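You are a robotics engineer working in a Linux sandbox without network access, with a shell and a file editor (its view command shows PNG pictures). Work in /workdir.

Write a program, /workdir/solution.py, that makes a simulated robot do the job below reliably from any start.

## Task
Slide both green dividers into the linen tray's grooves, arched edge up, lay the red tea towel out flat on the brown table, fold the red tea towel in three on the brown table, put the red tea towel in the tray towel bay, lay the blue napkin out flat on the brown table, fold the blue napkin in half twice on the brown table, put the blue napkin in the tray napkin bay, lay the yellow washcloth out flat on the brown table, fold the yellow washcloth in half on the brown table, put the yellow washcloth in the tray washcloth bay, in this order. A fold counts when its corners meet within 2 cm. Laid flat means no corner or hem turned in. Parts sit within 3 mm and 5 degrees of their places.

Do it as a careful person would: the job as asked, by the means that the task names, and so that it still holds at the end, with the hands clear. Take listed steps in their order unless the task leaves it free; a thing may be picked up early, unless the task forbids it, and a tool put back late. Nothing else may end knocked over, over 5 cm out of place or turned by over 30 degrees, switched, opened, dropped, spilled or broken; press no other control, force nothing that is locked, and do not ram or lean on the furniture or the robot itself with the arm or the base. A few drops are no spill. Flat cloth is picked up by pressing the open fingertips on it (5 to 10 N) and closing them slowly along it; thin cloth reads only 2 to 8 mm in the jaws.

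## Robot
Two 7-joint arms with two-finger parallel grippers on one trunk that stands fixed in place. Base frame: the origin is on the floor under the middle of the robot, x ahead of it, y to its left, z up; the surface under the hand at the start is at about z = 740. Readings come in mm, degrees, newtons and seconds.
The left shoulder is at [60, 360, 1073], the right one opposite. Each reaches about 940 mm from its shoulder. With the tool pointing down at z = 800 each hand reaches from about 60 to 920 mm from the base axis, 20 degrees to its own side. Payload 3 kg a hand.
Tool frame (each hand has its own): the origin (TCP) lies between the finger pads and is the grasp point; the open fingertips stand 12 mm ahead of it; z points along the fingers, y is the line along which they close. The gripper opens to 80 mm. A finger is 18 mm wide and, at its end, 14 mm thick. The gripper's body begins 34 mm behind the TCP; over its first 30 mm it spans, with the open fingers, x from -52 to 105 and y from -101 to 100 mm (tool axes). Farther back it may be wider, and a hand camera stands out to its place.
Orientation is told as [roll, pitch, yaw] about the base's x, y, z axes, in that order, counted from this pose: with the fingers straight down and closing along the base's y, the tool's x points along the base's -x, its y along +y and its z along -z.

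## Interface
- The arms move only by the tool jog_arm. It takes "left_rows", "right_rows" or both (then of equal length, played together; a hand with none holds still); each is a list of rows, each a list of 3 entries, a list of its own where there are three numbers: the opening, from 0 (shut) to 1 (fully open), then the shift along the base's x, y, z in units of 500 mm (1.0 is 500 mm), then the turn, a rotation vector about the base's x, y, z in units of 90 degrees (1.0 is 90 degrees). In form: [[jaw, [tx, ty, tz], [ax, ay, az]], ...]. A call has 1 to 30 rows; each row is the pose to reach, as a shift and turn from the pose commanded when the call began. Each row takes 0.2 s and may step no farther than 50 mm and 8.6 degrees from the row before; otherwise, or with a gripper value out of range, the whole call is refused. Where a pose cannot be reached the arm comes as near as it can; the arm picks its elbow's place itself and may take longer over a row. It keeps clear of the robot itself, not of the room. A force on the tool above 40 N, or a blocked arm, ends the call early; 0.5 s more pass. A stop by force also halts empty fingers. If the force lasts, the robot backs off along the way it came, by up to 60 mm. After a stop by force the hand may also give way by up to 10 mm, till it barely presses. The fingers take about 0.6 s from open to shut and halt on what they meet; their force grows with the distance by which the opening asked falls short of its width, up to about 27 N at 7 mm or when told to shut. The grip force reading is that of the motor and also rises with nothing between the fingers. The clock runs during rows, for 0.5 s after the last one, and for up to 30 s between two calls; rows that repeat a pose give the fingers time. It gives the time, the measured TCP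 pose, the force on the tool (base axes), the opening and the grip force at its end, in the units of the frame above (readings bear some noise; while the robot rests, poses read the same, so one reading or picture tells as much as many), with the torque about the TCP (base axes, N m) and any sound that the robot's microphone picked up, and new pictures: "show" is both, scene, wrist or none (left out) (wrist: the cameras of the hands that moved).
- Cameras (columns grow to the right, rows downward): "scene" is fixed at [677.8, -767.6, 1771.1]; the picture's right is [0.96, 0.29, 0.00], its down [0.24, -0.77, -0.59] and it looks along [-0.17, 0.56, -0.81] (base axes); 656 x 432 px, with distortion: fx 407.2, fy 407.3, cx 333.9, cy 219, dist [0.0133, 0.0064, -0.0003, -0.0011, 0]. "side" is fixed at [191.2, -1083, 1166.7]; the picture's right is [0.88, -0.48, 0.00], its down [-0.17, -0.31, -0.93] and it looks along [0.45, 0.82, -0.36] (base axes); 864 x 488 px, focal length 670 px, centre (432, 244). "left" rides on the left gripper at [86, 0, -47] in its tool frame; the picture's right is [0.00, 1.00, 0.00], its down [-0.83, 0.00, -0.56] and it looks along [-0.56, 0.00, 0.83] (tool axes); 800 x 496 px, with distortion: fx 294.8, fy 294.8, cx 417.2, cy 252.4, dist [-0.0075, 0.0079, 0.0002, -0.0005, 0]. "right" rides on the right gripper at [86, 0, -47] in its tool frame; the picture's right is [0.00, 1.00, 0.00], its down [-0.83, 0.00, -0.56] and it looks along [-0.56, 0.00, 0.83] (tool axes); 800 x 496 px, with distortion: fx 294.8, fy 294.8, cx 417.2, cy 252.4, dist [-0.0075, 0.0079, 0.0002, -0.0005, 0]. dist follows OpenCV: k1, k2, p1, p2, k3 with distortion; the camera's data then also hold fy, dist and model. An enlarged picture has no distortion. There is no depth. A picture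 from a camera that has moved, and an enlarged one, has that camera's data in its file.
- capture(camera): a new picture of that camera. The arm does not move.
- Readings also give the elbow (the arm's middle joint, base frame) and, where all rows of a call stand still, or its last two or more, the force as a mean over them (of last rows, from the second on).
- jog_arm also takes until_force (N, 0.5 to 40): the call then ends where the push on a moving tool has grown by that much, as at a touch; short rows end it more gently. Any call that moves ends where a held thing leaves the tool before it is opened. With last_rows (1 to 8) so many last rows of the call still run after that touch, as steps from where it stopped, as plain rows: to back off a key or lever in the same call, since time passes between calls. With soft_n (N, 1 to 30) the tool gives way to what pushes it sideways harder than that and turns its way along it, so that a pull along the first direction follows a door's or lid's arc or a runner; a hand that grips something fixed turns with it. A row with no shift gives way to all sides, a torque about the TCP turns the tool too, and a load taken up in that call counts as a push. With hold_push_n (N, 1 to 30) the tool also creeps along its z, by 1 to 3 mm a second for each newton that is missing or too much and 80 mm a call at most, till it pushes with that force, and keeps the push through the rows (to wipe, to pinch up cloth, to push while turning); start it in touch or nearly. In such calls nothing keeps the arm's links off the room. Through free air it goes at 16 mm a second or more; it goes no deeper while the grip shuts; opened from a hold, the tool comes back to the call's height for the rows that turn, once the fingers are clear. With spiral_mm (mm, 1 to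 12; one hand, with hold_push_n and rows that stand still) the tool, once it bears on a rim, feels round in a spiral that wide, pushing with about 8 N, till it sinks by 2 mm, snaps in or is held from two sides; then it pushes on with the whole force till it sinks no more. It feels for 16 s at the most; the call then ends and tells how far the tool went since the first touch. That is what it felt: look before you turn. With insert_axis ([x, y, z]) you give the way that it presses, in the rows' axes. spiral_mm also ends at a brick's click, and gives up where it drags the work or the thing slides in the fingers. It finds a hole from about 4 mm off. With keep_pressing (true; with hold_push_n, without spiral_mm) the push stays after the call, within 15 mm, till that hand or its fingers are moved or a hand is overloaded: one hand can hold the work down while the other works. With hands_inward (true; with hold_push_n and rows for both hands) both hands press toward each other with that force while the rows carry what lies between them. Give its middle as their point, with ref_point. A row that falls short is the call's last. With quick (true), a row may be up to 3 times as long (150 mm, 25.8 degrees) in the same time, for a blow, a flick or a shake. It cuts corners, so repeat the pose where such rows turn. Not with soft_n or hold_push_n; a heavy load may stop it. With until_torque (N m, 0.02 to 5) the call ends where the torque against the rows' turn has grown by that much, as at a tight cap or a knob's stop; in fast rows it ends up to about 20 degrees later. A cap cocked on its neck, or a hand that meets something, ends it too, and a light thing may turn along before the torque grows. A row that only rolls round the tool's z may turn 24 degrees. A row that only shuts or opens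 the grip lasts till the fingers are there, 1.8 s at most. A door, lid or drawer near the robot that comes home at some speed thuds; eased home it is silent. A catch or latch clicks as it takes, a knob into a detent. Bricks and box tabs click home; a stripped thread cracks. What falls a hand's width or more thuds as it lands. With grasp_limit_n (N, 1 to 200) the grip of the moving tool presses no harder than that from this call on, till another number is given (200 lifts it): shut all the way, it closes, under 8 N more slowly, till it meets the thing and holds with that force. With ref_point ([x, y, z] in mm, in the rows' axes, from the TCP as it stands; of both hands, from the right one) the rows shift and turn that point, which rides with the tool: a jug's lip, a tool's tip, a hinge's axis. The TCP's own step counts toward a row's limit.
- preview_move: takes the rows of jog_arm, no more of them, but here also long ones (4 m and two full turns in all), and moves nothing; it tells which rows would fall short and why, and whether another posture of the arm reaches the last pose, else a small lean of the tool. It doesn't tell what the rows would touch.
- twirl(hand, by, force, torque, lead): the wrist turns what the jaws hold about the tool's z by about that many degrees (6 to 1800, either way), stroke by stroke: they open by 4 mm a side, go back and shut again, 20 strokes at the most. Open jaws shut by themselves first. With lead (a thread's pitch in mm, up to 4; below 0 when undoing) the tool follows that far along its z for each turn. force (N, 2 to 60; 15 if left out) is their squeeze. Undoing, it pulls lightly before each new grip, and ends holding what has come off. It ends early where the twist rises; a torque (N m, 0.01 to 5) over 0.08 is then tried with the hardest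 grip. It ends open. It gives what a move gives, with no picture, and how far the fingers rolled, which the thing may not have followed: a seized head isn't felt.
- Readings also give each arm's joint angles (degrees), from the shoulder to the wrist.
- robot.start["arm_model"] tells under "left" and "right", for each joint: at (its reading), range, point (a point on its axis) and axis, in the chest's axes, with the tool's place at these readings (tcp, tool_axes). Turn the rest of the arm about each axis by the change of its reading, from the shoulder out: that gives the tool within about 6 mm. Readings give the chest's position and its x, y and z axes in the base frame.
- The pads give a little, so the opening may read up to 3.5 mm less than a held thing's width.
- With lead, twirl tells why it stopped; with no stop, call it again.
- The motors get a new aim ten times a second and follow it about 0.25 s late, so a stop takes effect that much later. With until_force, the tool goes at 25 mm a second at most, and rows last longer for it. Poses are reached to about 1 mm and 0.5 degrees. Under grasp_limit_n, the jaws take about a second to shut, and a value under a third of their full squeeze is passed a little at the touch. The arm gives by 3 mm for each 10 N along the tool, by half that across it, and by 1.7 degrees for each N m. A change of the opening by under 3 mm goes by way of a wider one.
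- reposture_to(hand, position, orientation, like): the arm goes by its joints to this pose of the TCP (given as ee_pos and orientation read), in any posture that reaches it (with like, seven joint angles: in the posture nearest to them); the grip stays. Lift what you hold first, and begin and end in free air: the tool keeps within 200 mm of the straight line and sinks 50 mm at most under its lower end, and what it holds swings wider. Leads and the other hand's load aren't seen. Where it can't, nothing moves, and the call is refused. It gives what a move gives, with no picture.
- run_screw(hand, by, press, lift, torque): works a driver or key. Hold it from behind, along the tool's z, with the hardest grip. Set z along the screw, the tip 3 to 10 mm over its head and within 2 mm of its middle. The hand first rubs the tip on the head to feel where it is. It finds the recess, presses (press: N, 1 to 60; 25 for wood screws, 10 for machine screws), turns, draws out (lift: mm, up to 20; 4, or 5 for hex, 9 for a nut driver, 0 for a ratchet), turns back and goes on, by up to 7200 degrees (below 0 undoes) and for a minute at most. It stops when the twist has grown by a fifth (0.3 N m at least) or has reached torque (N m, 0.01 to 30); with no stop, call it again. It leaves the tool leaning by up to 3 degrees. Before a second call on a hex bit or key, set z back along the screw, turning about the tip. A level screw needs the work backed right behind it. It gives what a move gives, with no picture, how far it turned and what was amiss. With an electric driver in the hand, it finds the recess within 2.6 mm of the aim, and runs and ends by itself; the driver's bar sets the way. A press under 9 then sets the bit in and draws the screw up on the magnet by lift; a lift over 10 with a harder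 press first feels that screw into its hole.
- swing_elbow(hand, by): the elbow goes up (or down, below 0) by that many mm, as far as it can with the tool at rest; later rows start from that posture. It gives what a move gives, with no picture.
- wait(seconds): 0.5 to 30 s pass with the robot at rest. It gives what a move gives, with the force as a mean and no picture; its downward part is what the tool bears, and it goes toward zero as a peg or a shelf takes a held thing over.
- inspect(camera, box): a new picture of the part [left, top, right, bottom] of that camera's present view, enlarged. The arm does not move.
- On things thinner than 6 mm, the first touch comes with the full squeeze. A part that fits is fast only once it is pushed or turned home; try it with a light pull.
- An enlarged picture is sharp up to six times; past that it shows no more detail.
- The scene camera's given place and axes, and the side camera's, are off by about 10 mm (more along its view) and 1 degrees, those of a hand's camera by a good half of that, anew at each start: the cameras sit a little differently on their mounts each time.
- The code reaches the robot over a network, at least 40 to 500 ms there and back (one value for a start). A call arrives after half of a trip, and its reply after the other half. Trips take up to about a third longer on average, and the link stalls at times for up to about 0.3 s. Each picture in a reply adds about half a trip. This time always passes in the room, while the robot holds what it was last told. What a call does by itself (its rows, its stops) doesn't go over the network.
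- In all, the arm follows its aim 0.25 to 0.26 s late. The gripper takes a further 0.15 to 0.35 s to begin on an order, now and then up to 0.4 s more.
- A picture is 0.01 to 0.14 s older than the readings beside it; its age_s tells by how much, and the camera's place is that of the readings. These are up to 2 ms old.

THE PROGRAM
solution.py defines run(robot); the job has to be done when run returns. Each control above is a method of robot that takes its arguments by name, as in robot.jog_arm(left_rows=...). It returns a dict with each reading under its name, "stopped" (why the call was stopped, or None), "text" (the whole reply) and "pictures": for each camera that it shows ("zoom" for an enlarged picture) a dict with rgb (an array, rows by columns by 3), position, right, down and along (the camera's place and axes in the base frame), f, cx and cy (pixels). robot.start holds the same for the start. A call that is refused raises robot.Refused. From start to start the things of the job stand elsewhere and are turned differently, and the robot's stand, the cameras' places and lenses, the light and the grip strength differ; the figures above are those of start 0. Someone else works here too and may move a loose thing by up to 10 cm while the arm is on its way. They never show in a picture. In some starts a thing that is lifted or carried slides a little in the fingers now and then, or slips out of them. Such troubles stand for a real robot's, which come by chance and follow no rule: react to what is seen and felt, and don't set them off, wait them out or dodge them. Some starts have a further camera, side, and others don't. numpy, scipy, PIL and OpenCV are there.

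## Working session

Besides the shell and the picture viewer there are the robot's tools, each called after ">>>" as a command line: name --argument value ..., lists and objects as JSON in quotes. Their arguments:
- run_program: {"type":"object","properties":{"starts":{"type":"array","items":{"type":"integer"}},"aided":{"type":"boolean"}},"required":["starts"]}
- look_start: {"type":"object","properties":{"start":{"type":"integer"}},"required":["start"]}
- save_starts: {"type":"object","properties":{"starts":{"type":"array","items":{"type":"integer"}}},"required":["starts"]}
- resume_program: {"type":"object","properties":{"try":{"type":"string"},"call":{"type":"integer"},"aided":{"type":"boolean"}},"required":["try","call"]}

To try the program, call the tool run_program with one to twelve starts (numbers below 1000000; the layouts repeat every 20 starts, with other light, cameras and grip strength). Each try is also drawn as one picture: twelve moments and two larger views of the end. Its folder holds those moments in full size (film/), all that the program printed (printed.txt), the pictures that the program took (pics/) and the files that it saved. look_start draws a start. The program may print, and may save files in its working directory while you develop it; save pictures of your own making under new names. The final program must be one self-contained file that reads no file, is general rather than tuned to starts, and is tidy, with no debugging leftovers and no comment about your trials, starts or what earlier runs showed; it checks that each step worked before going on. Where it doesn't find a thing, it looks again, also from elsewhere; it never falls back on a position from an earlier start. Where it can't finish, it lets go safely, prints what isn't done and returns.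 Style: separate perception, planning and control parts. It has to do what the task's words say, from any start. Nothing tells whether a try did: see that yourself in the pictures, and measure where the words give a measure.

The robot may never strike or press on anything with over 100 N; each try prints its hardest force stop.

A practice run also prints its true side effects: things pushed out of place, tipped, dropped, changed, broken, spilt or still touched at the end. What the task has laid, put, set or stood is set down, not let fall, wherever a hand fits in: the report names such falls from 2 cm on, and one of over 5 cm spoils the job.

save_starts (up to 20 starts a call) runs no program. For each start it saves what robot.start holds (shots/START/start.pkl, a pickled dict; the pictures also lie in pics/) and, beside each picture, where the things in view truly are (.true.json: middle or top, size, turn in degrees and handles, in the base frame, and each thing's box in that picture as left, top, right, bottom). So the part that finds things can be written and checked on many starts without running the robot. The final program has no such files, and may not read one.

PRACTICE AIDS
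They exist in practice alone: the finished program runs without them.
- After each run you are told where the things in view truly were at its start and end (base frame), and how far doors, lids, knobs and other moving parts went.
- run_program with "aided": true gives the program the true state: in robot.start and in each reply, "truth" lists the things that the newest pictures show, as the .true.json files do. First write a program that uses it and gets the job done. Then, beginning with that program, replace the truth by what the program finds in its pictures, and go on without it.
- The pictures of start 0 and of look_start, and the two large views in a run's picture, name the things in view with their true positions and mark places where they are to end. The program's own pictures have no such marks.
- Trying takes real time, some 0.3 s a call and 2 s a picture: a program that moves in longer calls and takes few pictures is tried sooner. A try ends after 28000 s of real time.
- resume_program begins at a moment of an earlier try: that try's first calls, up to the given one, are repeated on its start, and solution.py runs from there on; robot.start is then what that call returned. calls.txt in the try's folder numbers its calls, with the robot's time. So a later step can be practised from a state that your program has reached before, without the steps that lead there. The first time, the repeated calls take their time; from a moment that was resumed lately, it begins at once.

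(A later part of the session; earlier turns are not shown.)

```bash
cd /workdir && cat src/f_cloth_plan.py
```

```text
# ======================================================================================
# Planning: where to pinch a cloth
# ======================================================================================

# A pinch: where the inner pad stands on the cloth, and the way from the hem into the cloth.
Pinch = namedtuple("Pinch", "at inward")
# A way to open a cloth; for each pinch, the belief that it takes one of the cloth's corners.
Move = namedtuple("Move", "score kind pinches beliefs")
# What the last move left: where the pinched spots were let go, with those beliefs.
Laid = namedtuple("Laid", "kind spots beliefs")
BITE = 30.0


def diagonal(cloth):
    return math.hypot(cloth.length, cloth.width)


def coverage(outline, cloth):
    return outline.area / (cloth.length * cloth.width)


def footing(outline, pinch):
    """The share of the inner fingertip that would stand on the cloth."""
    grid = np.array(list(itertools.product((1, 6, 11), (-7, -3, 0, 3, 7))))
    return outline.covers(pinch.at + grid @ np.array([pinch.inward, left_of(pinch.inward)])).mean()


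def tip_pinch(outline, tip, deeper=0):
    """A pinch that closes along the middle line of a tip."""
    for bite in BITE + deeper + np.arange(2, 50, 4):
        pinch = Pinch(tip.at + bite * tip.inward, tip.inward)
        if footing(outline, pinch) > 0.9:
            break
    return pinch


def hem_pinch(outline, tip, sense, along, start=11, deeper=0):
    """A pinch across a hem that leaves a tip counter-clockwise (1) or clockwise (-1)."""
    for run, slant in sorted(itertools.product(range(start, start + 50, 4), (0, 25, 50)),
                             key=lambda option: option[0] + option[1] / 2):
        inward = toward(heading(along) + sense * (90 - slant))
        border = outline.points[(tip.index + sense * run) % len(outline.points)]
        pinch = Pinch(border + (BITE + deeper) * inward, inward)
        if footing(outline, pinch) > 0.85:
            break
    return pinch


def end_pinches(outline, a, b, deeper=0):
    """Pinches at both ends of the hem that runs counter-clockwise from one tip to another."""
    along = unit(b.at - a.at)
    return hem_pinch(outline, a, 1, along, deeper=deeper), hem_pinch(outline, b, -1, -along, deeper=deeper)


def middle_pinch(outline, a, b):
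    """A pinch across the border, halfway between two neighbouring corners."""
    arc, inward = outline.arc(a.index, b.index), left_of(unit(b.at - a.at))
    middle = arc[abs((arc - (a.at + b.at) / 2) @ left_of(inward)) < 12]
    return Pinch(middle.mean(0) + BITE * inward, inward)


def heap_pinch(outline, inward, allowed=True):
    """A pinch near the middle of a heap, with both fingers on it if there is room."""
    depth = ndimage.distance_transform_edt(outline.mask) * allowed
    spots = outline.plan.xy[depth >= min(25, depth.max())]
    return Pinch(spots[np.argmin(np.linalg.norm(spots - outline.centre, axis=1))] + 15 * inward, inward)


def side_toward(outline, way):
    """The outline's four corners, with those of the side that lies farthest along a way in the middle."""
    corners = outline.corners()
    k = max(range(4), key=lambda k: (corners[k - 1].at + corners[k].at) @ way)
    return [corners[(k + n) % 4] for n in (-2, -1, 0, 1)]


def hunches(outline, laid):
    """For each tip, the belief that it is a corner which comes from how the cloth was laid down."""
    beliefs = np.zeros(len(outline.tips))
    if laid and outline.tips:
        places = np.array([tip.at for tip in outline.tips])
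        gaps = np.linalg.norm(places[:, None] - laid.spots, axis=2)
        # What hung lowest is a corner, and lies farthest from where the hands let go.
        hung = gaps[:, 0] if laid.kind == "trail" else places[:, 0]
        beliefs[np.argmax(hung)] = 0.55
        for spot, belief, gap in zip(laid.spots, laid.beliefs, gaps.T):
            outermost = np.where(gap < 75, (places - spot) @ unit(spot - outline.centre), -99)
            if gap.min() < 75:
                beliefs[np.argmax(outermost)] = 0.8 * belief
    return beliefs


def hem_moves(outline, cloth, laid, deeper):
    """Spreads by two tips that one of the cloth's own hems seems to join."""
    nearly_flat = coverage(outline, cloth) > 0.8
    for (a, hunch_a), (b, hunch_b) in itertools.permutations(zip(outline.tips, hunches(outline, laid)), 2):
        arc, span, way = outline.arc(a.index, b.index), size(b.at - a.at), unit(b.at - a.at)
        if not 170 < span < 1.06 * cloth.length or len(arc) > 1.5 * span:
            continue
        beliefs = (max(a.trueness * bell(1 - a.arms[1] @ way, 0.1), hunch_a),
                   max(b.trueness * bell(1 + b.arms[0] @ way, 0.1), hunch_b))
        straight = bell(np.quantile(abs(cross2(way, arc - a.at)), 0.75), 0.05 * span)
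        sharp = min(1.0, (180 - max(a.angle, b.angle)) / 70)
        whole = max(bell(span / side - 0.99, 0.07) for side in (cloth.length, cloth.width))
        score = straight * sharp * (0.25 + 0.75 * max(beliefs)) * (0.3 + 0.3 * min(beliefs) + 0.4 * whole)
        if span > 1.15 * cloth.width:
            score *= 0 if nearly_flat else 0.6
        if laid and len(laid.spots) == 2 and all(min(size(tip.at - spot) for spot in laid.spots) < 75 for tip in (a, b)):
            score *= 0.7 if nearly_flat else 0
        handy = 1 - abs(way[0]) * (0.2 + np.clip(a.at[1] - 150, 0, 200) / 800)
        yield Move(score * handy, "hem", end_pinches(outline, a, b, deeper), beliefs)


def straight_run(outline, tip, sense):
    """How far the border keeps its direction from a tip on."""
    points = outline.points[(tip.index + sense * np.arange(160)) % len(outline.points)]
    return int(np.argmax(np.r_[abs(cross2(tip.arms[sense > 0], points - tip.at)) > 10, True]))


def slant_moves(outline, cloth, laid, deeper):
    """A spread by both ends of a drawn-out cloth; a square's off its diagonal, to part its corners."""
    if not laid or laid.kind != "trail" or len(outline.tips) < 2:
        return
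    ends = max(itertools.combinations(zip(outline.tips, hunches(outline, laid)), 2),
               key=lambda pair: size(pair[0][0].at - pair[1][0].at))
    (a, hunch_a), (b, hunch_b) = sorted(ends, key=lambda end: -end[0].angle if end[0].angle < 105 else 0)[::-1]
    if size(a.at - b.at) < 0.68 * diagonal(cloth):
        return
    second, belief = tip_pinch(outline, b, deeper), max(b.trueness, hunch_b)
    if cloth.length == cloth.width:
        sense = max((-1, 1), key=lambda s: straight_run(outline, b, s) * abs(cross2(unit(a.at - b.at), b.arms[s > 0])))
        start = int(np.clip(straight_run(outline, b, sense) - 20, 55, 110))
        second, belief = hem_pinch(outline, b, sense, b.arms[sense > 0], start, deeper), 0
    yield Move(0.33, "slant", (tip_pinch(outline, a, deeper), second), (max(a.trueness, hunch_a), belief))


def trail_moves(outline, cloth, laid, deeper):
    """Draws by one tip, best a corner that stands far out."""
    for tip, hunch in zip(outline.tips, hunches(outline, laid)):
        belief = max(tip.trueness, hunch)
        score = 0.08 + 0.07 * belief + 0.04 * size(tip.at - outline.centre) / 200
        yield Move(score / (3 if coverage(outline, cloth) > 0.8 else 1), "trail",
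                   (tip_pinch(outline, tip, deeper),), (belief,))
    yield Move(0.02, "trail", (heap_pinch(outline, vec(1, 0)),), (0,))


def opening_moves(outline, cloth, laid, tried, deeper):
    """All ways to open a cloth further, the best first; what was tried on a like shape counts less."""
    def worth(move):
        middle = np.mean([pinch.at for pinch in move.pinches], axis=0)
        return move.score * 0.5 ** sum(
            kind == move.kind and size(spot - middle) < 35 and abs(area / outline.area - 1) < 0.12
            for kind, spot, area in tried)

    return sorted((move for moves in (hem_moves, slant_moves, trail_moves)
                   for move in moves(outline, cloth, laid, deeper) if move.score > 0.01), key=worth, reverse=True)


# ======================================================================================
# Planning: the hands' poses and paths for cloth
# ======================================================================================

# A hand's way to make a pinch: its yaw, its axes while it carries and its pose while it shuts.
Grip = namedtuple("Grip", "pinch yaw axes pose")
# How the fingers shut: how much deeper in the inner one starts, their opening, its share of the
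# travel, how much lower the outer one stands, and the push on the table.
Nip = namedtuple("Nip", "deeper opening drift step press")
HEM_NIP = Nip(0, 40, 0, 0, 7)


def tip_pose(xy, z, axes):
    """The tool pose that has the fingertips at this place."""
    return Pose(lifted(xy, z) - FINGERTIP * axes[:, 2], axes)


def tipped(way, angle):
    """The turn that leans a gripper's body toward a level direction."""
    return turn(lifted(left_of(way), 0), angle)


def leaning(hand, pose, most=50):
    """The pose with the fingers slanted from or toward the shoulder as far as reach demands."""
    axis = np.cross(lifted(pose.at - SHOULDER[hand], 0), UP) * np.sign(stretch(hand, pose) - ARM_LENGTH / 2)
    for angle in range(0, most + 1, 2):
        leant = Pose(pose.at, turn(axis, angle) @ pose.axes)
        if ARM_FOLDED < stretch(hand, leant) < ARM_LENGTH - 15:
            break
    return leant


def plan_grip(hand, pinch, z, outward=None, splay=0):
    """How a hand can make a pinch at height z, its camera and its splay outward if given; or None."""
    options = []
    for yaw, lean in itertools.product(heading(pinch.inward) + vec(90, -90), (0, 4, -4, 8, -8, 16, -16)):
        side = 0 if outward is None else toward(yaw) @ outward
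        axes = tipped(toward(yaw) * np.sign(side), splay) @ tool(yaw) if splay else tool(yaw)
        leant = turn(lifted(pinch.inward, 0), lean) @ axes
        pose = tip_pose(pinch.at, z + 7 * size(leant[:2, 2]), leant)
        if feasible(hand, pose) and reach_margin(hand, pose) > 14 and size(leant[:2, 2]) < 0.3 and (
                not splay or pose.axes[:2, 2] @ outward < -0.13):
            options.append((abs(lean) / 8 + abs(twist(hand, pose)) / 200 + 4 * side, Grip(pinch, yaw, axes, pose)))
    return min(options, key=lambda option: option[0])[1] if options else None


def plan_single(pinch, z):
    """The grip of the hand that reaches a pinch better, by that hand's name; or None."""
    grips = {hand: plan_grip(hand, pinch, z) for hand in HANDS}
    hand = max(filter(grips.get, HANDS), key=lambda hand: reach_margin(hand, grips[hand].pose), default=None)
    return hand and {hand: grips[hand]}


def body_extent(yaw, way):
    """How far an upright gripper's body reaches from its fingers in this direction."""
    ahead = toward(yaw) @ way
    return max(52 * ahead, -105 * ahead) + 101 * abs(cross2(toward(yaw), way))


def plan_pairs(pinches, z):
    """The ways to share two pinches between the hands, those that need the least swing first."""
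    options = []
    for left, right in (pinches, pinches[::-1]):
        way, span = unit(left.at - right.at), size(left.at - right.at)
        splay = 12 * (span < 150)
        grips = {"left": plan_grip("left", left, z, way, splay), "right": plan_grip("right", right, z, -way, splay)}
        if way[1] > -0.25 and all(grips.values()) and span + 2 * splay > 20 + (
                body_extent(grips["left"].yaw, -way) + body_extent(grips["right"].yaw, way)):
            options.append((-way[1], grips))
    return [grips for _, grips in sorted(options, key=lambda option: option[0])]


def middle_of(grips):
    return np.mean([grip.pinch.at for grip in grips.values()], axis=0)


def carried(grips, middle, z, swing=0.0, wider=0.0, slant=np.eye(3)):
    """The hands' poses with the middle of their pinches at a place, swung about it and pulled wider."""
    poses, rotation = {}, turn(UP, swing)
    for hand, grip in grips.items():
        arm = rotation[:2, :2] @ (grip.pinch.at - middle_of(grips))
        poses[hand] = leaning(hand, tip_pose(middle + arm + unit(arm) * wider / 2, z, slant @ rotation @ grip.axes))
    return poses


def pair_steps(grips, middle, z, span, bearing=90.0, tilt=0.0):
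    """Both hands' poses with their line, right to left, at this bearing and the fingers tilted ahead."""
    swing = bearing - heading(grips["left"].pinch.at - grips["right"].pinch.at)
    slant = tipped(toward(bearing + 90), tilt)
    return {hand: tip_pose(middle + sign * span / 2 * toward(bearing), z, slant @ tool(grips[hand].yaw + swing))
            for hand, sign in zip(HANDS, (1, -1))}


def in_step(*stages):
    """Paths for the hands from a list of poses that they are to pass together."""
    return {hand: [stage[hand] for stage in stages] for hand in stages[0]}


def fold_arc(start, end, z, end_z):
    """Fingertip places along an arch that carries a hem over and comes in low, the flap stretched."""
    for share, height in ((0.02, 0.08), (0.12, 0.22), (0.3, 0.32), (0.5, 0.32), (0.72, 0.2), (0.9, 0.05), (1, 0)):
        yield start + share * (end - start), z + share * (end_z - z) + height * size(end - start)


def fold_target(grips, frame, share, overhang):
    """Where the pinches' middle is to land, and their swing, for the hem to meet its place."""
    before, a, b, after = frame.corners
    a_to, b_to = a + share * (before - a), b + share * (after - b)
    along, along_to = unit(b - a), unit(b_to - a_to)
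    return ((a_to + b_to) / 2 + (middle_of(grips) - (a + b) / 2) @ along * along_to - overhang * left_of(along_to),
            math.degrees(math.asin(cross2(along, along_to))))


def closing_pose(grip, nip, opening):
    """The tool's pose when the fingers have shut to this opening."""
    inward = lifted(grip.pinch.inward, 0)
    slant = tipped(-grip.pinch.inward, math.degrees(math.asin(nip.step / (max(opening, 18) + 14))))
    pad = grip.pose.at + FINGERTIP * grip.pose.axes[:, 2] + inward * (nip.deeper - nip.drift * (nip.opening - opening))
    axes = slant @ grip.pose.axes
    return Pose(pad - slant @ inward * opening / 2 - FINGERTIP * axes[:, 2], axes)
```

```bash
cd /workdir && cat src/j_cloth.py src/k_linen.py src/z_job.py
```

```text
# ======================================================================================
# Control: handling cloth
# ======================================================================================

ASIDE = {"left": Pose(vec(330, 470, 1120), tool(-90)), "right": Pose(vec(400, -380, 1050), tool(60))}


class ClothHands:
    """The elementary moves on cloth: look, pinch, let go, trail, spread, turn over and lay in."""

    TAUT, TILT, STROKE, DROP = 8.0, 14.0, 45.0, 0.0

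    def __init__(self, arms, scene):
        self.arms, self.scene, self.z = arms, scene, scene.table_z
        self.places, self.misses = {}, 0

    # Looking.

    def outline_in(self, view, cloth, around):
        plan = Plan(view, around, 430, self.z + cloth.thick + 1)
        x, y = np.moveaxis(plan.xy, -1, 0)
        area = (x > self.scene.near_x + 3) & (x < self.scene.near_x + 690) & (y < self.scene.wall_y - 4)
        mask = cloth_mask(plan, cloth.colour, area & (y > self.scene.tray.middle[1] + TRAY_WIDTH / 2 + 12))
        return None if mask is None else Outline(plan, mask)

    def view_of(self, spot, yaw=0):
        hand = "left" if spot[1] > -60 else "right"
        target = lifted((spot[0], min(spot[1], self.scene.wall_y - 190)), self.z)
        pose = viewpoint(target + 110 * lifted(toward(yaw), 0), 500, yaw, 24)
        if not feasible(hand, pose):
            pose = overhead(hand, target, 500, yaw, 20)
        self.clear_for([hand])
        return self.arms.view_from(hand, pose, 0.95)

    def look(self, cloth):
        """The cloth's whole outline, from above where it was last seen or put, or else elsewhere."""
        near = self.scene.near_x
        spot, others = self.places[cloth], [vec(near + 200, 100), vec(near + 380, 380), vec(near + 250, -200)]
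        for attempt in range(7):
            outline = self.outline_in(self.view_of(spot, -90 * (attempt % 3 == 2)), cloth, spot)
            if outline and not outline.cut_off:
                self.places[cloth] = outline.centre
                return outline
            spot = outline.box().mean(0) if outline else others[attempt % 3]
        raise Unfinished(f"the {cloth.name} was not found")

    # Holding.

    def clear_for(self, hands):
        """Sends an idle hand out of the way."""
        for hand in HANDS:
            if hand not in hands and not self.arms.fly(hand, ASIDE[hand]):
                self.arms.go(hand, ASIDE[hand])

    def hover(self, grips):
        """Brings the hands over their pinches, a little apart and the farther one first."""
        middle = np.mean([grip.pose.at for grip in grips.values()], axis=0)
        poses = {hand: leaning(hand, Pose(grip.pose.at + 45 * unit(grip.pose.at - middle) + 130 * UP, grip.pose.axes))
                 for hand, grip in sorted(grips.items(), key=lambda item: -item[1].pose.at[0])}
        for busy in (grips, ()):
            self.clear_for(busy)
            if all(self.arms.fly(hand, pose) for hand, pose in poses.items()):
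                return True
        return False

    def holding(self, cloth, hands):
        return all(0.6 * cloth.thick + 0.4 < self.arms.width(hand) < 17 for hand in hands)

    def pinch(self, cloth, grips, nip=HEM_NIP, layers=1):
        """Presses the fingertips down and shuts them slowly."""
        arms = self.arms

        def stage(placed, left_open, height=0.0):
            return {hand: Step(*raised(closing_pose(grip, nip, placed), height + sunk[hand]), left_open)
                    for hand, grip in grips.items()}

        sunk, width = dict.fromkeys(grips, layers * cloth.thick), nip.opening
        if not arms.move(in_step(stage(width, width, 50), stage(width, width, 9)), step=36, hold=1):
            self.let_go(grips)
            return False
        stages = [stage(width, width, 9)] * 4
        sunk = {hand: height + 9 for hand, height in sunk.items()}
        for _ in range(3):
            widths = [*np.arange(width, 7, -max(5, width / 9)), 0]
            for before, after in zip(widths, widths[1:]):
                stages += [stage(max(after, 3), before), stage(max(after, 3), after)]
            if arms.move(in_step(*stages, stage(3, 0)), hold_push_n=nip.press, insert_axis=[0, 0, -1]):
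                break
            stages, width = [], min(map(arms.width, grips))
            sunk = {hand: arms.aim[hand].at[2] - closing_pose(grip, nip, width).at[2] for hand, grip in grips.items()}
        held = self.holding(cloth, grips)
        self.misses = 0 if held else self.misses + 1
        if not held:
            self.let_go(grips)
        return held

    def let_go(self, hands, stroke=(0, 0), opening=34):
        """Opens the fingers and rises; a stroke first brushes flat the hem that stood between them."""
        arms = self.arms
        arms.move({hand: [Step(opening=opening)] for hand in hands})
        beyond = {hand: Pose(arms.aim[hand].at + (*stroke, 0), arms.aim[hand].axes) for hand in hands}
        self.mark("open", hands)
        arms.move({hand: [leaning(hand, pose), leaning(hand, raised(pose, 25))] for hand, pose in beyond.items()}, step=14)
        arms.move({hand: [leaning(hand, raised(pose, 125))] for hand, pose in beyond.items()})

    def carry(self, cloth, paths, **options):
        """Moves hands that hold cloth; if one loses it, the others put it down."""
        arms = self.arms
        if arms.move(paths, **options) and all(arms.width(hand) > 0.7 for hand in paths):
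            return True
        arms.move({hand: [leaning(hand, Pose(lifted(arms.aim[hand].at, self.z + 90), arms.aim[hand].axes), 20)]
                   for hand in paths})
        self.let_go(paths)
        return False

    # Moves.

    def shift(self, cloth, grips, spot):
        """Lifts a heap of cloth and puts it down at a spot."""
        (hand, grip), = grips.items()
        if not (self.hover(grips) and self.pinch(cloth, grips)):
            return False
        self.places[cloth] = spot
        path = [tip_pose(grip.pinch.at, self.z + 240, tool(grip.yaw)), tip_pose(spot, self.z + 240, tool(-90)),
                tip_pose(spot, self.z + 25, tool(-90))]
        if not self.carry(cloth, {hand: [leaning(hand, pose) for pose in path]}):
            return False
        self.let_go(grips)
        return True

    def trail(self, cloth, grips):
        """Lets the cloth hang from one pinch and draws it out along the table's near side."""
        (hand, grip), = grips.items()
        if not self.pinch(cloth, grips):
            return None
        length, way = diagonal(cloth), vec(0, 1 if hand == "left" else -1)
        middle = self.places[cloth] = vec(self.scene.near_x + 135, 90)
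        end = middle + way * length / 2
        start = end - way * (length + 60)

        def at(xy, height, yaw=-135 * way[1]):
            return leaning(hand, tip_pose(xy, self.z + height, tool(yaw)))

        if not (self.carry(cloth, {hand: [at(grip.pinch.at, 0.7 * length, grip.yaw), at(start, length + 15)]}, hold=3)
                and self.carry(cloth, {hand: [at(start + 60 * way, length - 35), at(end - 35 * way, 28), at(end, 9)]},
                               step=36)):
            return None
        self.let_go(grips)
        return {hand: end}

    def spread_stages(self, cloth, grips, slack):
        """The poses that lift a cloth by two pinches, and a maker of those over its laying place."""
        scene, (left, right) = self.scene, (grips[hand].pinch.at for hand in HANDS)
        span, bearing, middle = size(left - right) + self.TAUT, 90 + (heading(left - right) + 90) % 360 - 180, (left + right) / 2
        drop = cloth.length if span < 1.15 * cloth.width else cloth.width
        breadth = max(span + 14, cloth.width)
        end = vec(385 if drop > 300 else 410,
                  min(scene.rest_y + (36 if drop > 300 else 48) + breadth / 2, scene.wall_y - 240 - breadth / 2))

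        def at(run, height, span, tilt):
            return pair_steps(grips, end + (run, 0), self.z + height, span, tilt=tilt)

        run = next(run for run in np.arange(1.3 * drop + 60, 0, -10) if all(
            reach_margin(hand, pose) > 12 for hand, pose in at(run, drop + 20, span + slack, 35).items()))
        eased = np.clip(bearing, 55, 125)
        swung = middle + abs(bearing - eased) / 70 * (vec(520, end[1]) - middle)
        lift = [pair_steps(grips, middle, self.z + 18, span, bearing),
                pair_steps(grips, swung, self.z + 90, span, eased),
                pair_steps(grips, swung, self.z + 0.6 * drop, span, (eased + 90) / 2),
                pair_steps(grips, (swung + end + (run, 0)) / 2, self.z + drop + 20, span, 90, 18),
                at(run, drop + 20, span, 35)]
        return [{hand: leaning(hand, pose) for hand, pose in stage.items()} for stage in lift], at, run, drop, span

    def can_spread(self, cloth, grips, slack):
        down = {hand: grip.pose for hand, grip in grips.items()}
        return self.hover(grips) and self.arms.can_move(in_step(down, *self.spread_stages(cloth, grips, slack)[0]))

    def spread(self, cloth, grips, slack):
        """Lifts the cloth by two pinches, pulls them taut and lays it down toward the robot."""
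        arms = self.arms
        lift, at, run, drop, span = self.spread_stages(cloth, grips, slack)
        if not self.pinch(cloth, grips):
            return None
        self.places[cloth] = (at(0, 0, 0, 0)["left"].at + (drop / 2 - BITE, 0, 0))[:2]
        if not self.carry(cloth, in_step(*lift), step=42):
            return None
        if slack:
            arms.move(in_step(at(run, drop + 20, span + slack, 35)), step=5, until_force=3)
            span = arms.pose("left").at[1] - arms.pose("right").at[1] - 2
        down = at(-self.DROP, cloth.thick + 4 + self.DROP, span, 0)
        if not self.carry(cloth, in_step(at(run, drop + 10, span, 35), at(run - 50, drop - 40, span, 35),
                                         at(50, 28 + self.DROP, span, 0), down), step=34):
            return None
        self.mark("laid", grips)
        self.let_go(grips, (-self.STROKE - self.DROP, 0), 24)
        return {hand: pose.at[:2] for hand, pose in down.items()}

    def turn_over(self, cloth, grips, frame, fold, nip):
        """Carries a pinched hem over, kept taut, and lays it on its place."""
        if not (self.hover(grips) and self.pinch(cloth, grips, nip, fold.lifts)):
            return False
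        start, (end, swing) = middle_of(grips), fold_target(grips, frame, fold.share, cloth.overhang + nip.deeper / 2)
        onward, tilt = unit(end - start), self.TILT * (cloth.thick < 2)
        arc = fold_arc(start, end, self.z, self.z + fold.layers * cloth.thick + 5 + tilt / 2)
        if not self.carry(cloth, in_step(*(
                carried(grips, xy, z, swing * k / 6, self.TAUT, tipped(onward, tilt * min(k / 4, 1)))
                for k, (xy, z) in enumerate(arc))), step=24):
            return False
        self.mark("laid", grips)
        self.let_go(grips, self.STROKE * onward, 24)
        return True

    def lay_in(self, cloth, grips, depth, nip):
        """Lets a folded cloth hang from its last crease and lays it into its bay."""
        tray, floor_z = self.scene.tray, self.z + TRAY_FLOOR
        inward = unit(sum(grip.pinch.inward for grip in grips.values()))
        bay, bite = tray.bay(CLOTHS.index(cloth)), BITE + nip.deeper
        way, hang = -tray.along * np.sign(tray.along[0]), depth - bite
        swing = (heading(-way) - heading(inward) + 180) % 360 - 180
        start, end = bay - way * (depth / 2 + 4), bay + way * (depth / 2 - bite - 4)
        clear_z = floor_z + DIVIDER_HEIGHT + hang + 45
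        if not (self.hover(grips) and self.pinch(cloth, grips, nip, cloth.folds[-1].layers)):
            return False

        def at(xy, z, swing=swing):
            return carried(grips, xy, z, swing, self.TAUT)

        over = self.places[cloth] = middle_of(grips) + 0.75 * hang * inward
        if not self.carry(cloth, in_step(at(middle_of(grips) + 4 * inward, self.z + 22, 0),
                                         at((middle_of(grips) + over) / 2, self.z + 0.7 * hang, 0),
                                         at(over, self.z + hang + 10, 0), at(over, clear_z, 0)), step=28):
            return False
        self.mark("hang", grips)
        self.places[cloth] = bay
        if not (self.carry(cloth, in_step(at(bay, clear_z)), step=30, hold=2)
                and self.carry(cloth, in_step(at(bay, floor_z + hang + 24), at(start, floor_z + hang + 22)),
                               step=20, hold=1)):
            return False
        self.mark("in", grips)
        if not self.carry(cloth, in_step(at(start + 6 * way, floor_z + hang), at(start + 40 * way, floor_z + hang - 22),
                                         at(end - 15 * way, floor_z + 36), at(end, floor_z + 17)), step=16):
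            return False
        self.mark("down", grips)
        self.let_go(grips, 16 * way, 24)
        self.clear_for(["right"])
        return True

    def mark(self, what, hands):
        pass

# ======================================================================================
# Control: one cloth from heap to bay
# ======================================================================================

class Linen:
    """Spreads, folds and stows the cloths, judging each move by a new look."""

    def __init__(self, arms, scene):
        self.arms, self.scene, self.z = arms, scene, scene.table_z
        self.hands = ClothHands(arms, scene)
        self.waiting = list(CLOTHS)
        for cloth in CLOTHS:
            outline = self.hands.outline_in(scene.first_views["left"], cloth, SURVEY_AT["left"])
            self.hands.places[cloth] = outline.centre if outline else SURVEY_AT["left"][:2]

    def make_room(self, cloth):
        """Moves the cloths that wait their turn to free spots along the wall."""
        scene, places = self.scene, self.hands.places
        for other in self.waiting:
            for _ in range(3):
                free = [spot for spot in (vec(scene.near_x + run, scene.wall_y - 135) for run in (430, 160))
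                        if all(size(spot - places[one]) > 200 for one in self.waiting if one is not other)]
                if other is cloth or not free or places[other][1] > scene.wall_y - 185:
                    break
                grip = plan_grip("left", heap_pinch(self.hands.look(other), vec(1, 0)), self.z)
                if grip:
                    self.hands.shift(other, {"left": grip}, free[0])

    def flatten(self, cloth):
        laid, tried = None, []
        for _ in range(30):
            self.make_room(cloth)
            outline = self.hands.look(cloth)
            if is_flat(outline, cloth):
                return outline
            laid = self.open_out(cloth, outline, laid, tried)
        raise Unfinished(f"the {cloth.name} would not lie flat")

    def open_out(self, cloth, outline, laid, tried):
        """Makes the best move that the arms can manage; tells how it left the cloth."""
        hands = self.hands
        for move in opening_moves(outline, cloth, laid, tried, 8 * (hands.misses % 3)):
            if max(pinch.at[1] for pinch in move.pinches) > self.scene.wall_y - 125:
                continue
            if move.kind == "trail":
                grips = plan_single(move.pinches[0], self.z)
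                if not (grips and hands.hover(grips)):
                    continue
                spots = hands.trail(cloth, grips)
            else:
                slack = 70 if move.kind == "slant" else 0 if coverage(outline, cloth) > 0.85 and min(move.beliefs) > 0.3 else 35
                grips = next((grips for grips in plan_pairs(move.pinches, self.z)
                              if hands.can_spread(cloth, grips, slack)), None)
                if not grips:
                    continue
                spots = hands.spread(cloth, grips, slack)
            tried.append((move.kind, np.mean([pinch.at for pinch in move.pinches], axis=0), outline.area))
            if not spots:
                return laid if hands.misses else None
            beliefs = [next(belief for pinch, belief in zip(move.pinches, move.beliefs) if pinch is grip.pinch)
                       for grip in grips.values()]
            return Laid(move.kind, np.array([spots[hand] for hand in grips]), beliefs)
        raise Unfinished(f"the {cloth.name} lies out of reach")

    def fold(self, cloth, outline, fold, nip=HEM_NIP):
        frame = Frame(outline, fold.way)
        landing = frame.corners[[0, 3]].mean(0) - frame.corners[1:3].mean(0)
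        grips = max(plan_pairs(end_pinches(outline, *frame.tips[1:3]), self.z), default=None, key=lambda grips: min(
            reach_margin(hand, Pose(grip.pose.at + lifted(landing, 0), grip.axes)) for hand, grip in grips.items()))
        return bool(grips) and self.hands.turn_over(cloth, grips, frame, fold, nip)

    def stow(self, cloth, outline, nip=HEM_NIP):
        frame = Frame(outline, (-1, 0))
        if cloth is TOWEL:
            grips = next(iter(plan_pairs(end_pinches(outline, *frame.tips[1:3]), self.z)), {"": None})
        else:
            grips = {"right": plan_grip("right", middle_pinch(outline, *frame.tips[1:3]), self.z, vec(0, -1))}
        return all(grips.values()) and self.hands.lay_in(cloth, grips, frame.sides[1::2].mean(), nip)


def is_flat(outline, cloth):
    frame = Frame(outline)
    error = frame.sides - (cloth.width, cloth.length) * 2
    return frame.cut.max() < 10.5 and frame.bulge < 12 and error.min() > -14 - 2 * (cloth is TOWEL) and error.max() < 13

def run(robot):
    arms = Arms(robot)
    scene = Scene(arms)
    scene.survey()
    arms.go("left", HOME["left"])
    DividerFitter(arms, scene).fit_both()
```

```bash
cd /workdir && cat src/d_cloth.py src/g_arms.py src/h_scene.py
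```

```text
# ======================================================================================
# Perception: cloths
# ======================================================================================

Tip = namedtuple("Tip", "at index arms inward angle trueness")


def cloth_tones(plan, area):
    """For each colour, where a map shows it for sure and where it may, judged against the table."""
    rgb = cv2.GaussianBlur(plan.rgb.astype(np.float32), (0, 0), 0.8)
    tone = np.log(rgb + 4)
    sample = tone[area][::7]
    warm, sandy = sample[:, 0] - sample[:, 1], sample[:, 1] - sample[:, 2]
    brown = ((warm > 0.08) & (warm < 0.5) & (sandy > 0.08) & (sandy < 0.55)
             & (abs(warm - sandy) < 0.2) & (sample[:, 1] < 5.1))
    tone -= np.median(sample[brown] if brown.sum() > 200 else sample, axis=0)
    u, v, light = tone[..., 0] - tone[..., 1], tone[..., 1] - tone[..., 2], tone.mean(-1)
    glaring = (rgb[..., 1] > 232) & (rgb.max(-1) > 246)
    sure = {"red": (u - v > 0.42) & (u > 0.25) & (light > -0.7),
            "blue": (u + v < -1.1) & (v < -0.45) & (light > -1),
            "yellow": (v - u > 0.55) & (u > -0.42) & (light > -0.3)
            | glaring & (rgb[..., 0] > 246) & (rgb[..., 2] < 200)}
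    likely = {"red": (u - v > 0.24) & (light > -0.55) | glaring
              | (light > 0.5) & (v - u < 0.15) & (u + v > -0.75),
              "blue": (u + v < -0.8) & (v < -0.35) | glaring & (rgb[..., 2] > rgb[..., 0]),
              "yellow": (v - u > 0.3) & (u > -0.45) & (light > -0.1)
              | (v - u > 0.6) & (u > -0.3) & (light > -0.9)
              | (glaring | (light > 0.6) & (u < -0.08)) & (rgb[..., 2] <= rgb[..., 0])}
    return {colour: morph(mask & area, cv2.MORPH_OPEN, 2) for colour, mask in sure.items()}, likely


def cloth_mask(plan, colour, area):
    """The region of a map that the cloth of this colour covers, or None."""
    area = area & plan.seen
    if area.sum() < 5000:
        return None
    sure, likely = cloth_tones(plan, area)
    if not sure[colour].any():
        return None
    distance = {name: ndimage.distance_transform_edt(~mask) for name, mask in sure.items() if mask.any()}
    nearest = distance[colour] < np.min(list(distance.values()), axis=0) + 3
    mask = likely[colour] & area & nearest & (distance[colour] < (42 if colour == "red" else 120))
    mask = morph(ndimage.binary_fill_holes(morph(mask, cv2.MORPH_CLOSE, 2)), cv2.MORPH_OPEN, 1)
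    labels, count = ndimage.label(mask)
    mask = labels == 1 + np.argmax(np.bincount(labels[sure[colour]], minlength=count + 2)[1:])
    return mask if mask.sum() > 3000 else None


def fit_line(points):
    """A point on the best line, its direction from first to last, and the scatter about it."""
    middle = points.mean(0)
    _, spread, ways = np.linalg.svd(points - middle, full_matrices=False)
    return middle, ways[0] * np.sign(ways[0] @ (points[-1] - points[0])), spread[1] / math.sqrt(len(points))


def bell(value, width):
    return math.exp(-0.5 * (value / width) ** 2)


class Outline:
    """A cloth's border on the table, counter-clockwise with a point every millimetre."""

    def __init__(self, plan, mask):
        self.plan, self.mask = plan, mask
        self.area, self.centre = float(mask.sum()), plan.xy[mask].mean(0)
        self.cut_off = (mask & ~ndimage.binary_erosion(plan.seen, iterations=3)).sum() > 20
        loop = ndimage.gaussian_filter1d(plan.place(max(contours(mask), key=len)), 1.5, axis=0, mode="wrap")
        loop = loop if cross2(loop, np.roll(loop, -1, 0)).sum() > 0 else loop[::-1]
        loop = np.vstack([loop, loop[:1]])
        run = np.r_[0, np.cumsum(np.linalg.norm(np.diff(loop, axis=0), axis=1))]
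        self.points = np.column_stack([np.interp(np.arange(run[-1]), run, values) for values in loop.T])
        before = self.points - np.roll(self.points, 16, 0)
        after = np.roll(self.points, -16, 0) - self.points
        bend = np.degrees(np.arctan2(cross2(before, after), (before * after).sum(1)))
        peaks = (bend > 30) & (bend >= ndimage.maximum_filter1d(bend, 31, mode="wrap"))
        self.tips = [self.tip(index) for index in np.flatnonzero(peaks)]

    def arc(self, first, last):
        """The border's points from one index on to another."""
        count = len(self.points)
        return self.points[(first + np.arange((last - first) % count + 1)) % count]

    def tip(self, index):
        """A bend of the border, with how much it looks like one of the cloth's own corners."""
        (a, back, rough_a), (b, on, rough_b) = (fit_line(self.arc(index - 36, index - 5)[::-1]),
                                                fit_line(self.arc(index + 5, index + 36)))
        angle, at = math.degrees(math.acos(np.clip(back @ on, -1, 1))), self.points[index]
        meet = a + back * cross2(b - a, on) / cross2(back, on) if 12 < angle < 168 else at
        blunt = np.linalg.norm(self.arc(index - 8, index + 8) - meet, axis=1).min()
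        trueness = (bell(angle - 89, 12) * bell(max(blunt - 2, 0), 2.5)
                    * bell(max(rough_a, rough_b, 0.45) - 0.45, 0.8))
        inward = unit(back + on) if angle < 120 else unit(left_of(on - back))
        return Tip(meet if blunt < 4 else at, index, (back, on), inward, angle, trueness)

    def covers(self, xy):
        """True for those places that lie on the cloth."""
        column, row = np.moveaxis(np.clip(np.round(self.plan.pixel(xy)).astype(int), 0, len(self.mask) - 1), -1, 0)
        return self.mask[row, column]

    def box(self):
        """The corners of the smallest rectangle round the cloth."""
        return cv2.boxPoints(cv2.minAreaRect(self.points.astype(np.float32))).astype(float)

    def corners(self):
        """The border's outermost points toward the four corners of its box, counter-clockwise."""
        box = self.box()
        ways = [unit(box[k] - box[k - 1]) + unit(box[k] - box[(k + 1) % 4]) for k in range(4)]
        return sorted((self.tip(int(np.argmax(self.points @ way))) for way in ways), key=lambda tip: tip.index)


class Frame:
    """The four-sided figure that an outline's straight sides make, and how far the outline strays."""

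    def __init__(self, outline, way=(1, 0)):
        tips = outline.corners()
        first = max(range(4), key=lambda k: (tips[k - 1].at + tips[k].at) @ way)
        self.tips = [tips[(first + k) % 4] for k in (-2, -1, 0, 1)]
        arcs = [outline.arc(self.tips[k - 1].index, self.tips[k].index) for k in range(4)]
        lines = [fit_line(arc[len(arc) // 8:len(arc) - len(arc) // 8]) for arc in arcs]
        self.corners = np.array([a + u * cross2(b - a, v) / max(cross2(u, v), 0.1)
                                 for (a, u, _), (b, v, _) in zip(lines, lines[1:] + lines[:1])])
        self.sides = np.linalg.norm(self.corners - np.roll(self.corners, 1, 0), axis=1)
        self.cut = np.array([np.linalg.norm(outline.points - corner, axis=1).min() * (not outline.covers(corner))
                             for corner in self.corners])
        self.bulge = max(abs(cross2(way, arc - at)).max() for arc, (at, way, _) in zip(arcs, lines))

# ======================================================================================
# Control: the arms
# ======================================================================================

Step = namedtuple("Step", "at axes opening", defaults=(None, None, None))
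FLYING_Z = NOMINAL_TABLE + 140


def between(a, b, share):
    change = Rotation.from_matrix(b.axes @ a.axes.T).as_rotvec()
    return Pose(a.at + share * (b.at - a.at),
                Rotation.from_rotvec(share * change).as_matrix() @ a.axes)


def raised(pose, by):
    return Pose(pose.at + by * UP, pose.axes)


class Arms:
    """Moves the hands through poses in the base frame and takes their pictures."""

    def __init__(self, robot):
        self.robot, self.reading = robot, robot.start
        self.aim = {hand: self.pose(hand) for hand in HANDS}
        self.opening = {hand: FULL_OPENING for hand in HANDS}
        self.mount = {hand: np.zeros(6) for hand in HANDS}

    def pose(self, hand):
        roll, pitch, yaw = self.reading[hand + "_orientation"]
        return Pose(vec(*self.reading[hand + "_ee_pos"]), tool(yaw, pitch, roll))

    def width(self, hand):
        return self.reading[hand + "_gripper_width"]

    def force(self, hand):
        return vec(*self.reading[hand + "_contact_force"])

    @staticmethod
    def blend(hand, start, goal, share):
        """The pose part of the way, turning through the wrist's range and not past its stop."""
        spin = twist(hand, goal) - twist(hand, start)
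        spin += easy_yaw(hand, goal.at) - easy_yaw(hand, start.at)
        pose = between(start, Pose(goal.at, turn(UP, -spin) @ goal.axes), share)
        return within_reach(hand, Pose(pose.at, turn(UP, share * spin) @ pose.axes))

    def rows(self, paths, step):
        """For each hand, a pose and an opening per row; the hands pass their steps together."""
        rows = {hand: [(self.aim[hand], self.opening[hand])] for hand in paths}
        for steps in zip(*paths.values()):
            legs, count = {}, 1
            for hand, (at, axes, opening) in zip(paths, (Step(*s) for s in steps)):
                start, before = rows[hand][-1]
                goal = Pose(start.at if at is None else at, start.axes if axes is None else axes)
                way = [self.blend(hand, start, goal, share) for share in np.linspace(0, 1, 21)]
                for a, b in zip(way, way[1:]):
                    count = max(count, math.ceil(20 * size(b.at - a.at) / step),
                                math.ceil(20 * angle_of(b.axes @ a.axes.T) / 8.3))
                legs[hand] = (start, goal, before if opening is None else opening)
            for hand, (start, goal, opening) in legs.items():
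                for k in range(1, count + 1):
                    pose, last = self.blend(hand, start, goal, k / count), rows[hand][-1][0]
                    parts = math.ceil(size(pose.at - last.at) / 49.5)
                    rows[hand].append((pose if parts < 2 else between(last, pose, 1 / parts), opening))
        return {hand: hand_rows[1:] for hand, hand_rows in rows.items()}

    def orders(self, rows):
        """The rows as the robot takes them: shifts and turns from the present aim."""
        return {hand + "_rows": [
            [opening / FULL_OPENING, ((pose.at - self.aim[hand].at) / 500).tolist(),
             (Rotation.from_matrix(pose.axes @ self.aim[hand].axes.T).as_rotvec(True) / 90).tolist()]
            for pose, opening in hand_rows] for hand, hand_rows in rows.items()}

    def can_move(self, paths):
        """Asks the robot whether it would get through these steps."""
        rows = {hand: r[::-math.ceil(len(r) / 30)][::-1] for hand, r in self.rows(paths, 48).items()}
        try:
            return "fall short" not in self.robot.preview_move(**self.orders(rows))["text"]
        except self.robot.Refused:
            return True

    def move(self, paths, step=48, hold=0, **options):
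        """Runs each hand's list of steps; False if the robot ended the move early."""
        rows = {hand: r + r[-1:] * hold for hand, r in self.rows(paths, step).items()}
        for first in range(0, max(map(len, rows.values())), 30):
            part = {hand: r[first:first + 30] for hand, r in rows.items()}
            orders = self.orders(part)
            for hand in rows:
                self.aim[hand], self.opening[hand] = part[hand][-1]
            self.reading = self.robot.jog_arm(**orders, **options)
            yielding = "hold_push_n" in options or "soft_n" in options
            astray = any(size(self.pose(hand).at - self.aim[hand].at) > 9 for hand in rows)
            failed = bool(self.reading["stopped"]) or astray and not yielding
            if failed:
                break
        for hand in rows:
            # Rows count from the commanded pose, which the robot does not tell: estimate it.
            self.aim[hand] = between(self.aim[hand], self.pose(hand), 1 if failed or yielding else 0.6)
        return not failed

    def fly(self, hand, pose):
        """Takes a hand through free air by its joints, so that its elbow stays up and off the wall."""
        pose, start = within_reach(hand, pose), self.robot.start
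        if size(self.aim[hand].at - pose.at) < 8 and angle_of(self.aim[hand].axes @ pose.axes.T) < 3:
            return True
        if self.aim[hand].at[2] < FLYING_Z - 20:
            self.rise([hand], FLYING_Z - self.aim[hand].at[2])
        posture = upright_posture(start["arm_model"][hand], vec(*start["chest position"]), hand, pose)
        angles = Rotation.from_matrix(pose.axes @ tool().T).as_euler("xyz", degrees=True)
        try:
            self.reading = self.robot.reposture_to(hand=hand, position=pose.at.tolist(),
                                                   orientation=angles.tolist(), like=posture.tolist())
        except self.robot.Refused:
            return False
        self.aim[hand] = self.pose(hand)
        return size(self.aim[hand].at - pose.at) < 10

    def go(self, hand, pose=None, opening=None, **options):
        return self.move({hand: [Step(*(pose or (None, None)), opening)]}, **options)

    def rise(self, hands, by, **options):
        return self.move({hand: [raised(self.aim[hand], by)] for hand in hands}, **options)

    def settle(self, hand, pose, within=0.8):
        """Repeats an order till the hand stands where it is wanted."""
        for _ in range(4):
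            now = self.pose(hand)
            if size(now.at - pose.at) < within and angle_of(now.axes @ pose.axes.T) < 0.4 * within:
                break
            self.go(hand, pose, hold=1)

    def push_down(self, hand, force, rows, **options):
        """Lets the hand sink till it bears on something with this force."""
        return self.go(hand, hold=rows, hold_push_n=force, insert_axis=[0, 0, -1], **options)

    def picture(self, hand, box=None):
        reply = (self.robot.inspect(camera=hand, box=box) if box
                 else self.robot.capture(camera=hand))
        return next(iter(reply["pictures"].values()))

    def view(self, hand, zoom=None):
        """The hand camera's present view; with zoom, the half width of a box about its middle."""
        box = None
        if zoom:
            camera = self.robot.start["pictures"][hand]
            x, y, half = camera["cx"], camera["cy"], zoom * camera["f"]
            bottom = min(y + 0.62 * half, y + 0.37 * camera["f"])
            box = [int(x - half), max(int(bottom - 1.24 * half), 0), int(x + half), int(bottom)]
        return View(self.picture(hand, box), self.mount[hand])

    def view_from(self, hand, pose, zoom=None):
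        self.fly(hand, pose)
        self.go(hand, pose, FULL_OPENING, hold=1)
        return self.view(hand, zoom)


# ======================================================================================
# Control: looking round
# ======================================================================================

HOME = {"left": Pose(vec(380, 430, 1080), tool()), "right": Pose(vec(380, -430, 1080), tool())}
SURVEY_AT = {"left": vec(540, 250, NOMINAL_TABLE), "right": vec(600, -400, NOMINAL_TABLE)}
SURVEY_VIEWS = ((330, -45, 30), (330, -35, 0), (330, 35, 0), (330, 45, 30), (450, 0, 25))


class Scene:
    """What has been measured of the table and the tray."""

    def __init__(self, arms):
        self.arms = arms
        self.table_z = self.near_x = self.wall_y = self.tray = self.rest_y = None
        self.first_views = {}

    def survey(self):
        """Calibrates both hand cameras on their halves of the table, and measures the table."""
        pictures = {hand: [] for hand in HANDS}
        for shift in (0, -60):
            for height, yaw, pitch in SURVEY_VIEWS:
                self.arms.move({hand: [viewpoint(SURVEY_AT[hand] + (shift, 0, 0), height, sign * yaw, pitch)]
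                                for hand, sign in zip(HANDS, (-1, 1))}, hold=2, show="wrist")
                for hand in HANDS:
                    pictures[hand].append(self.arms.reading["pictures"].get(hand)
                                          or self.arms.picture(hand))
            results = {hand: calibrate(pictures[hand], SURVEY_AT[hand]) for hand in HANDS}
            if all(mount is not None for mount, _ in results.values()):
                break
        else:
            raise Unfinished("the hand cameras found too little to calibrate on")
        for hand in HANDS:
            self.arms.mount[hand] = results[hand][0]
            self.first_views[hand] = View(pictures[hand][-1], results[hand][0])
        view = self.first_views["left"]
        self.table_z = table_height(results["left"][1])
        self.near_x = table_edge(view, self.table_z, 0, (180, 420), (-100, 500))
        self.wall_y = table_edge(view, self.table_z, 1, (500, 780), (self.near_x + 20, self.near_x + 400))
        self.find_tray(self.first_views["right"])

    def find_tray(self, view=None):
        """Searches the right half of the table for the tray, from several places if need be."""
        rim_z = self.table_z + TRAY_RIM
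        for shift in ((0, 0), (0, -120), (-100, 0), (0, 140)):
            if view is None:
                pose = overhead("right", SURVEY_AT["right"] + (*shift, 0), 450, 0, 25)
                view = self.arms.view_from("right", pose)
            tray = fit_tray(view, rim_z, search_tray(view, rim_z))
            if tray and self.tray:
                self.tray = Tray(tray.middle, tray.angle + 180 * (tray.along @ self.tray.along < 0))
            elif tray:
                self.tray = orient_tray(view, self.table_z + TRAY_FLOOR, tray)
            if tray:
                return
            view = None
        raise Unfinished("the tray was not found")

    def view_tray(self, spot_of, height, zoom):
        """A view from above a spot of the tray, on which the tray's pose is measured anew."""
        rim_z = self.table_z + TRAY_RIM
        for _ in range(3):
            facing = 180 + (self.tray.angle + 90) % 180 - 90
            pose = overhead("right", lifted(spot_of(self.tray), rim_z), height, facing)
            view = self.arms.view_from("right", pose, zoom)
            tray = fit_tray(view, rim_z, self.tray)
            if tray:
                self.tray = tray
                return view
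            self.find_tray()
        raise Unfinished("the tray could not be measured")
```

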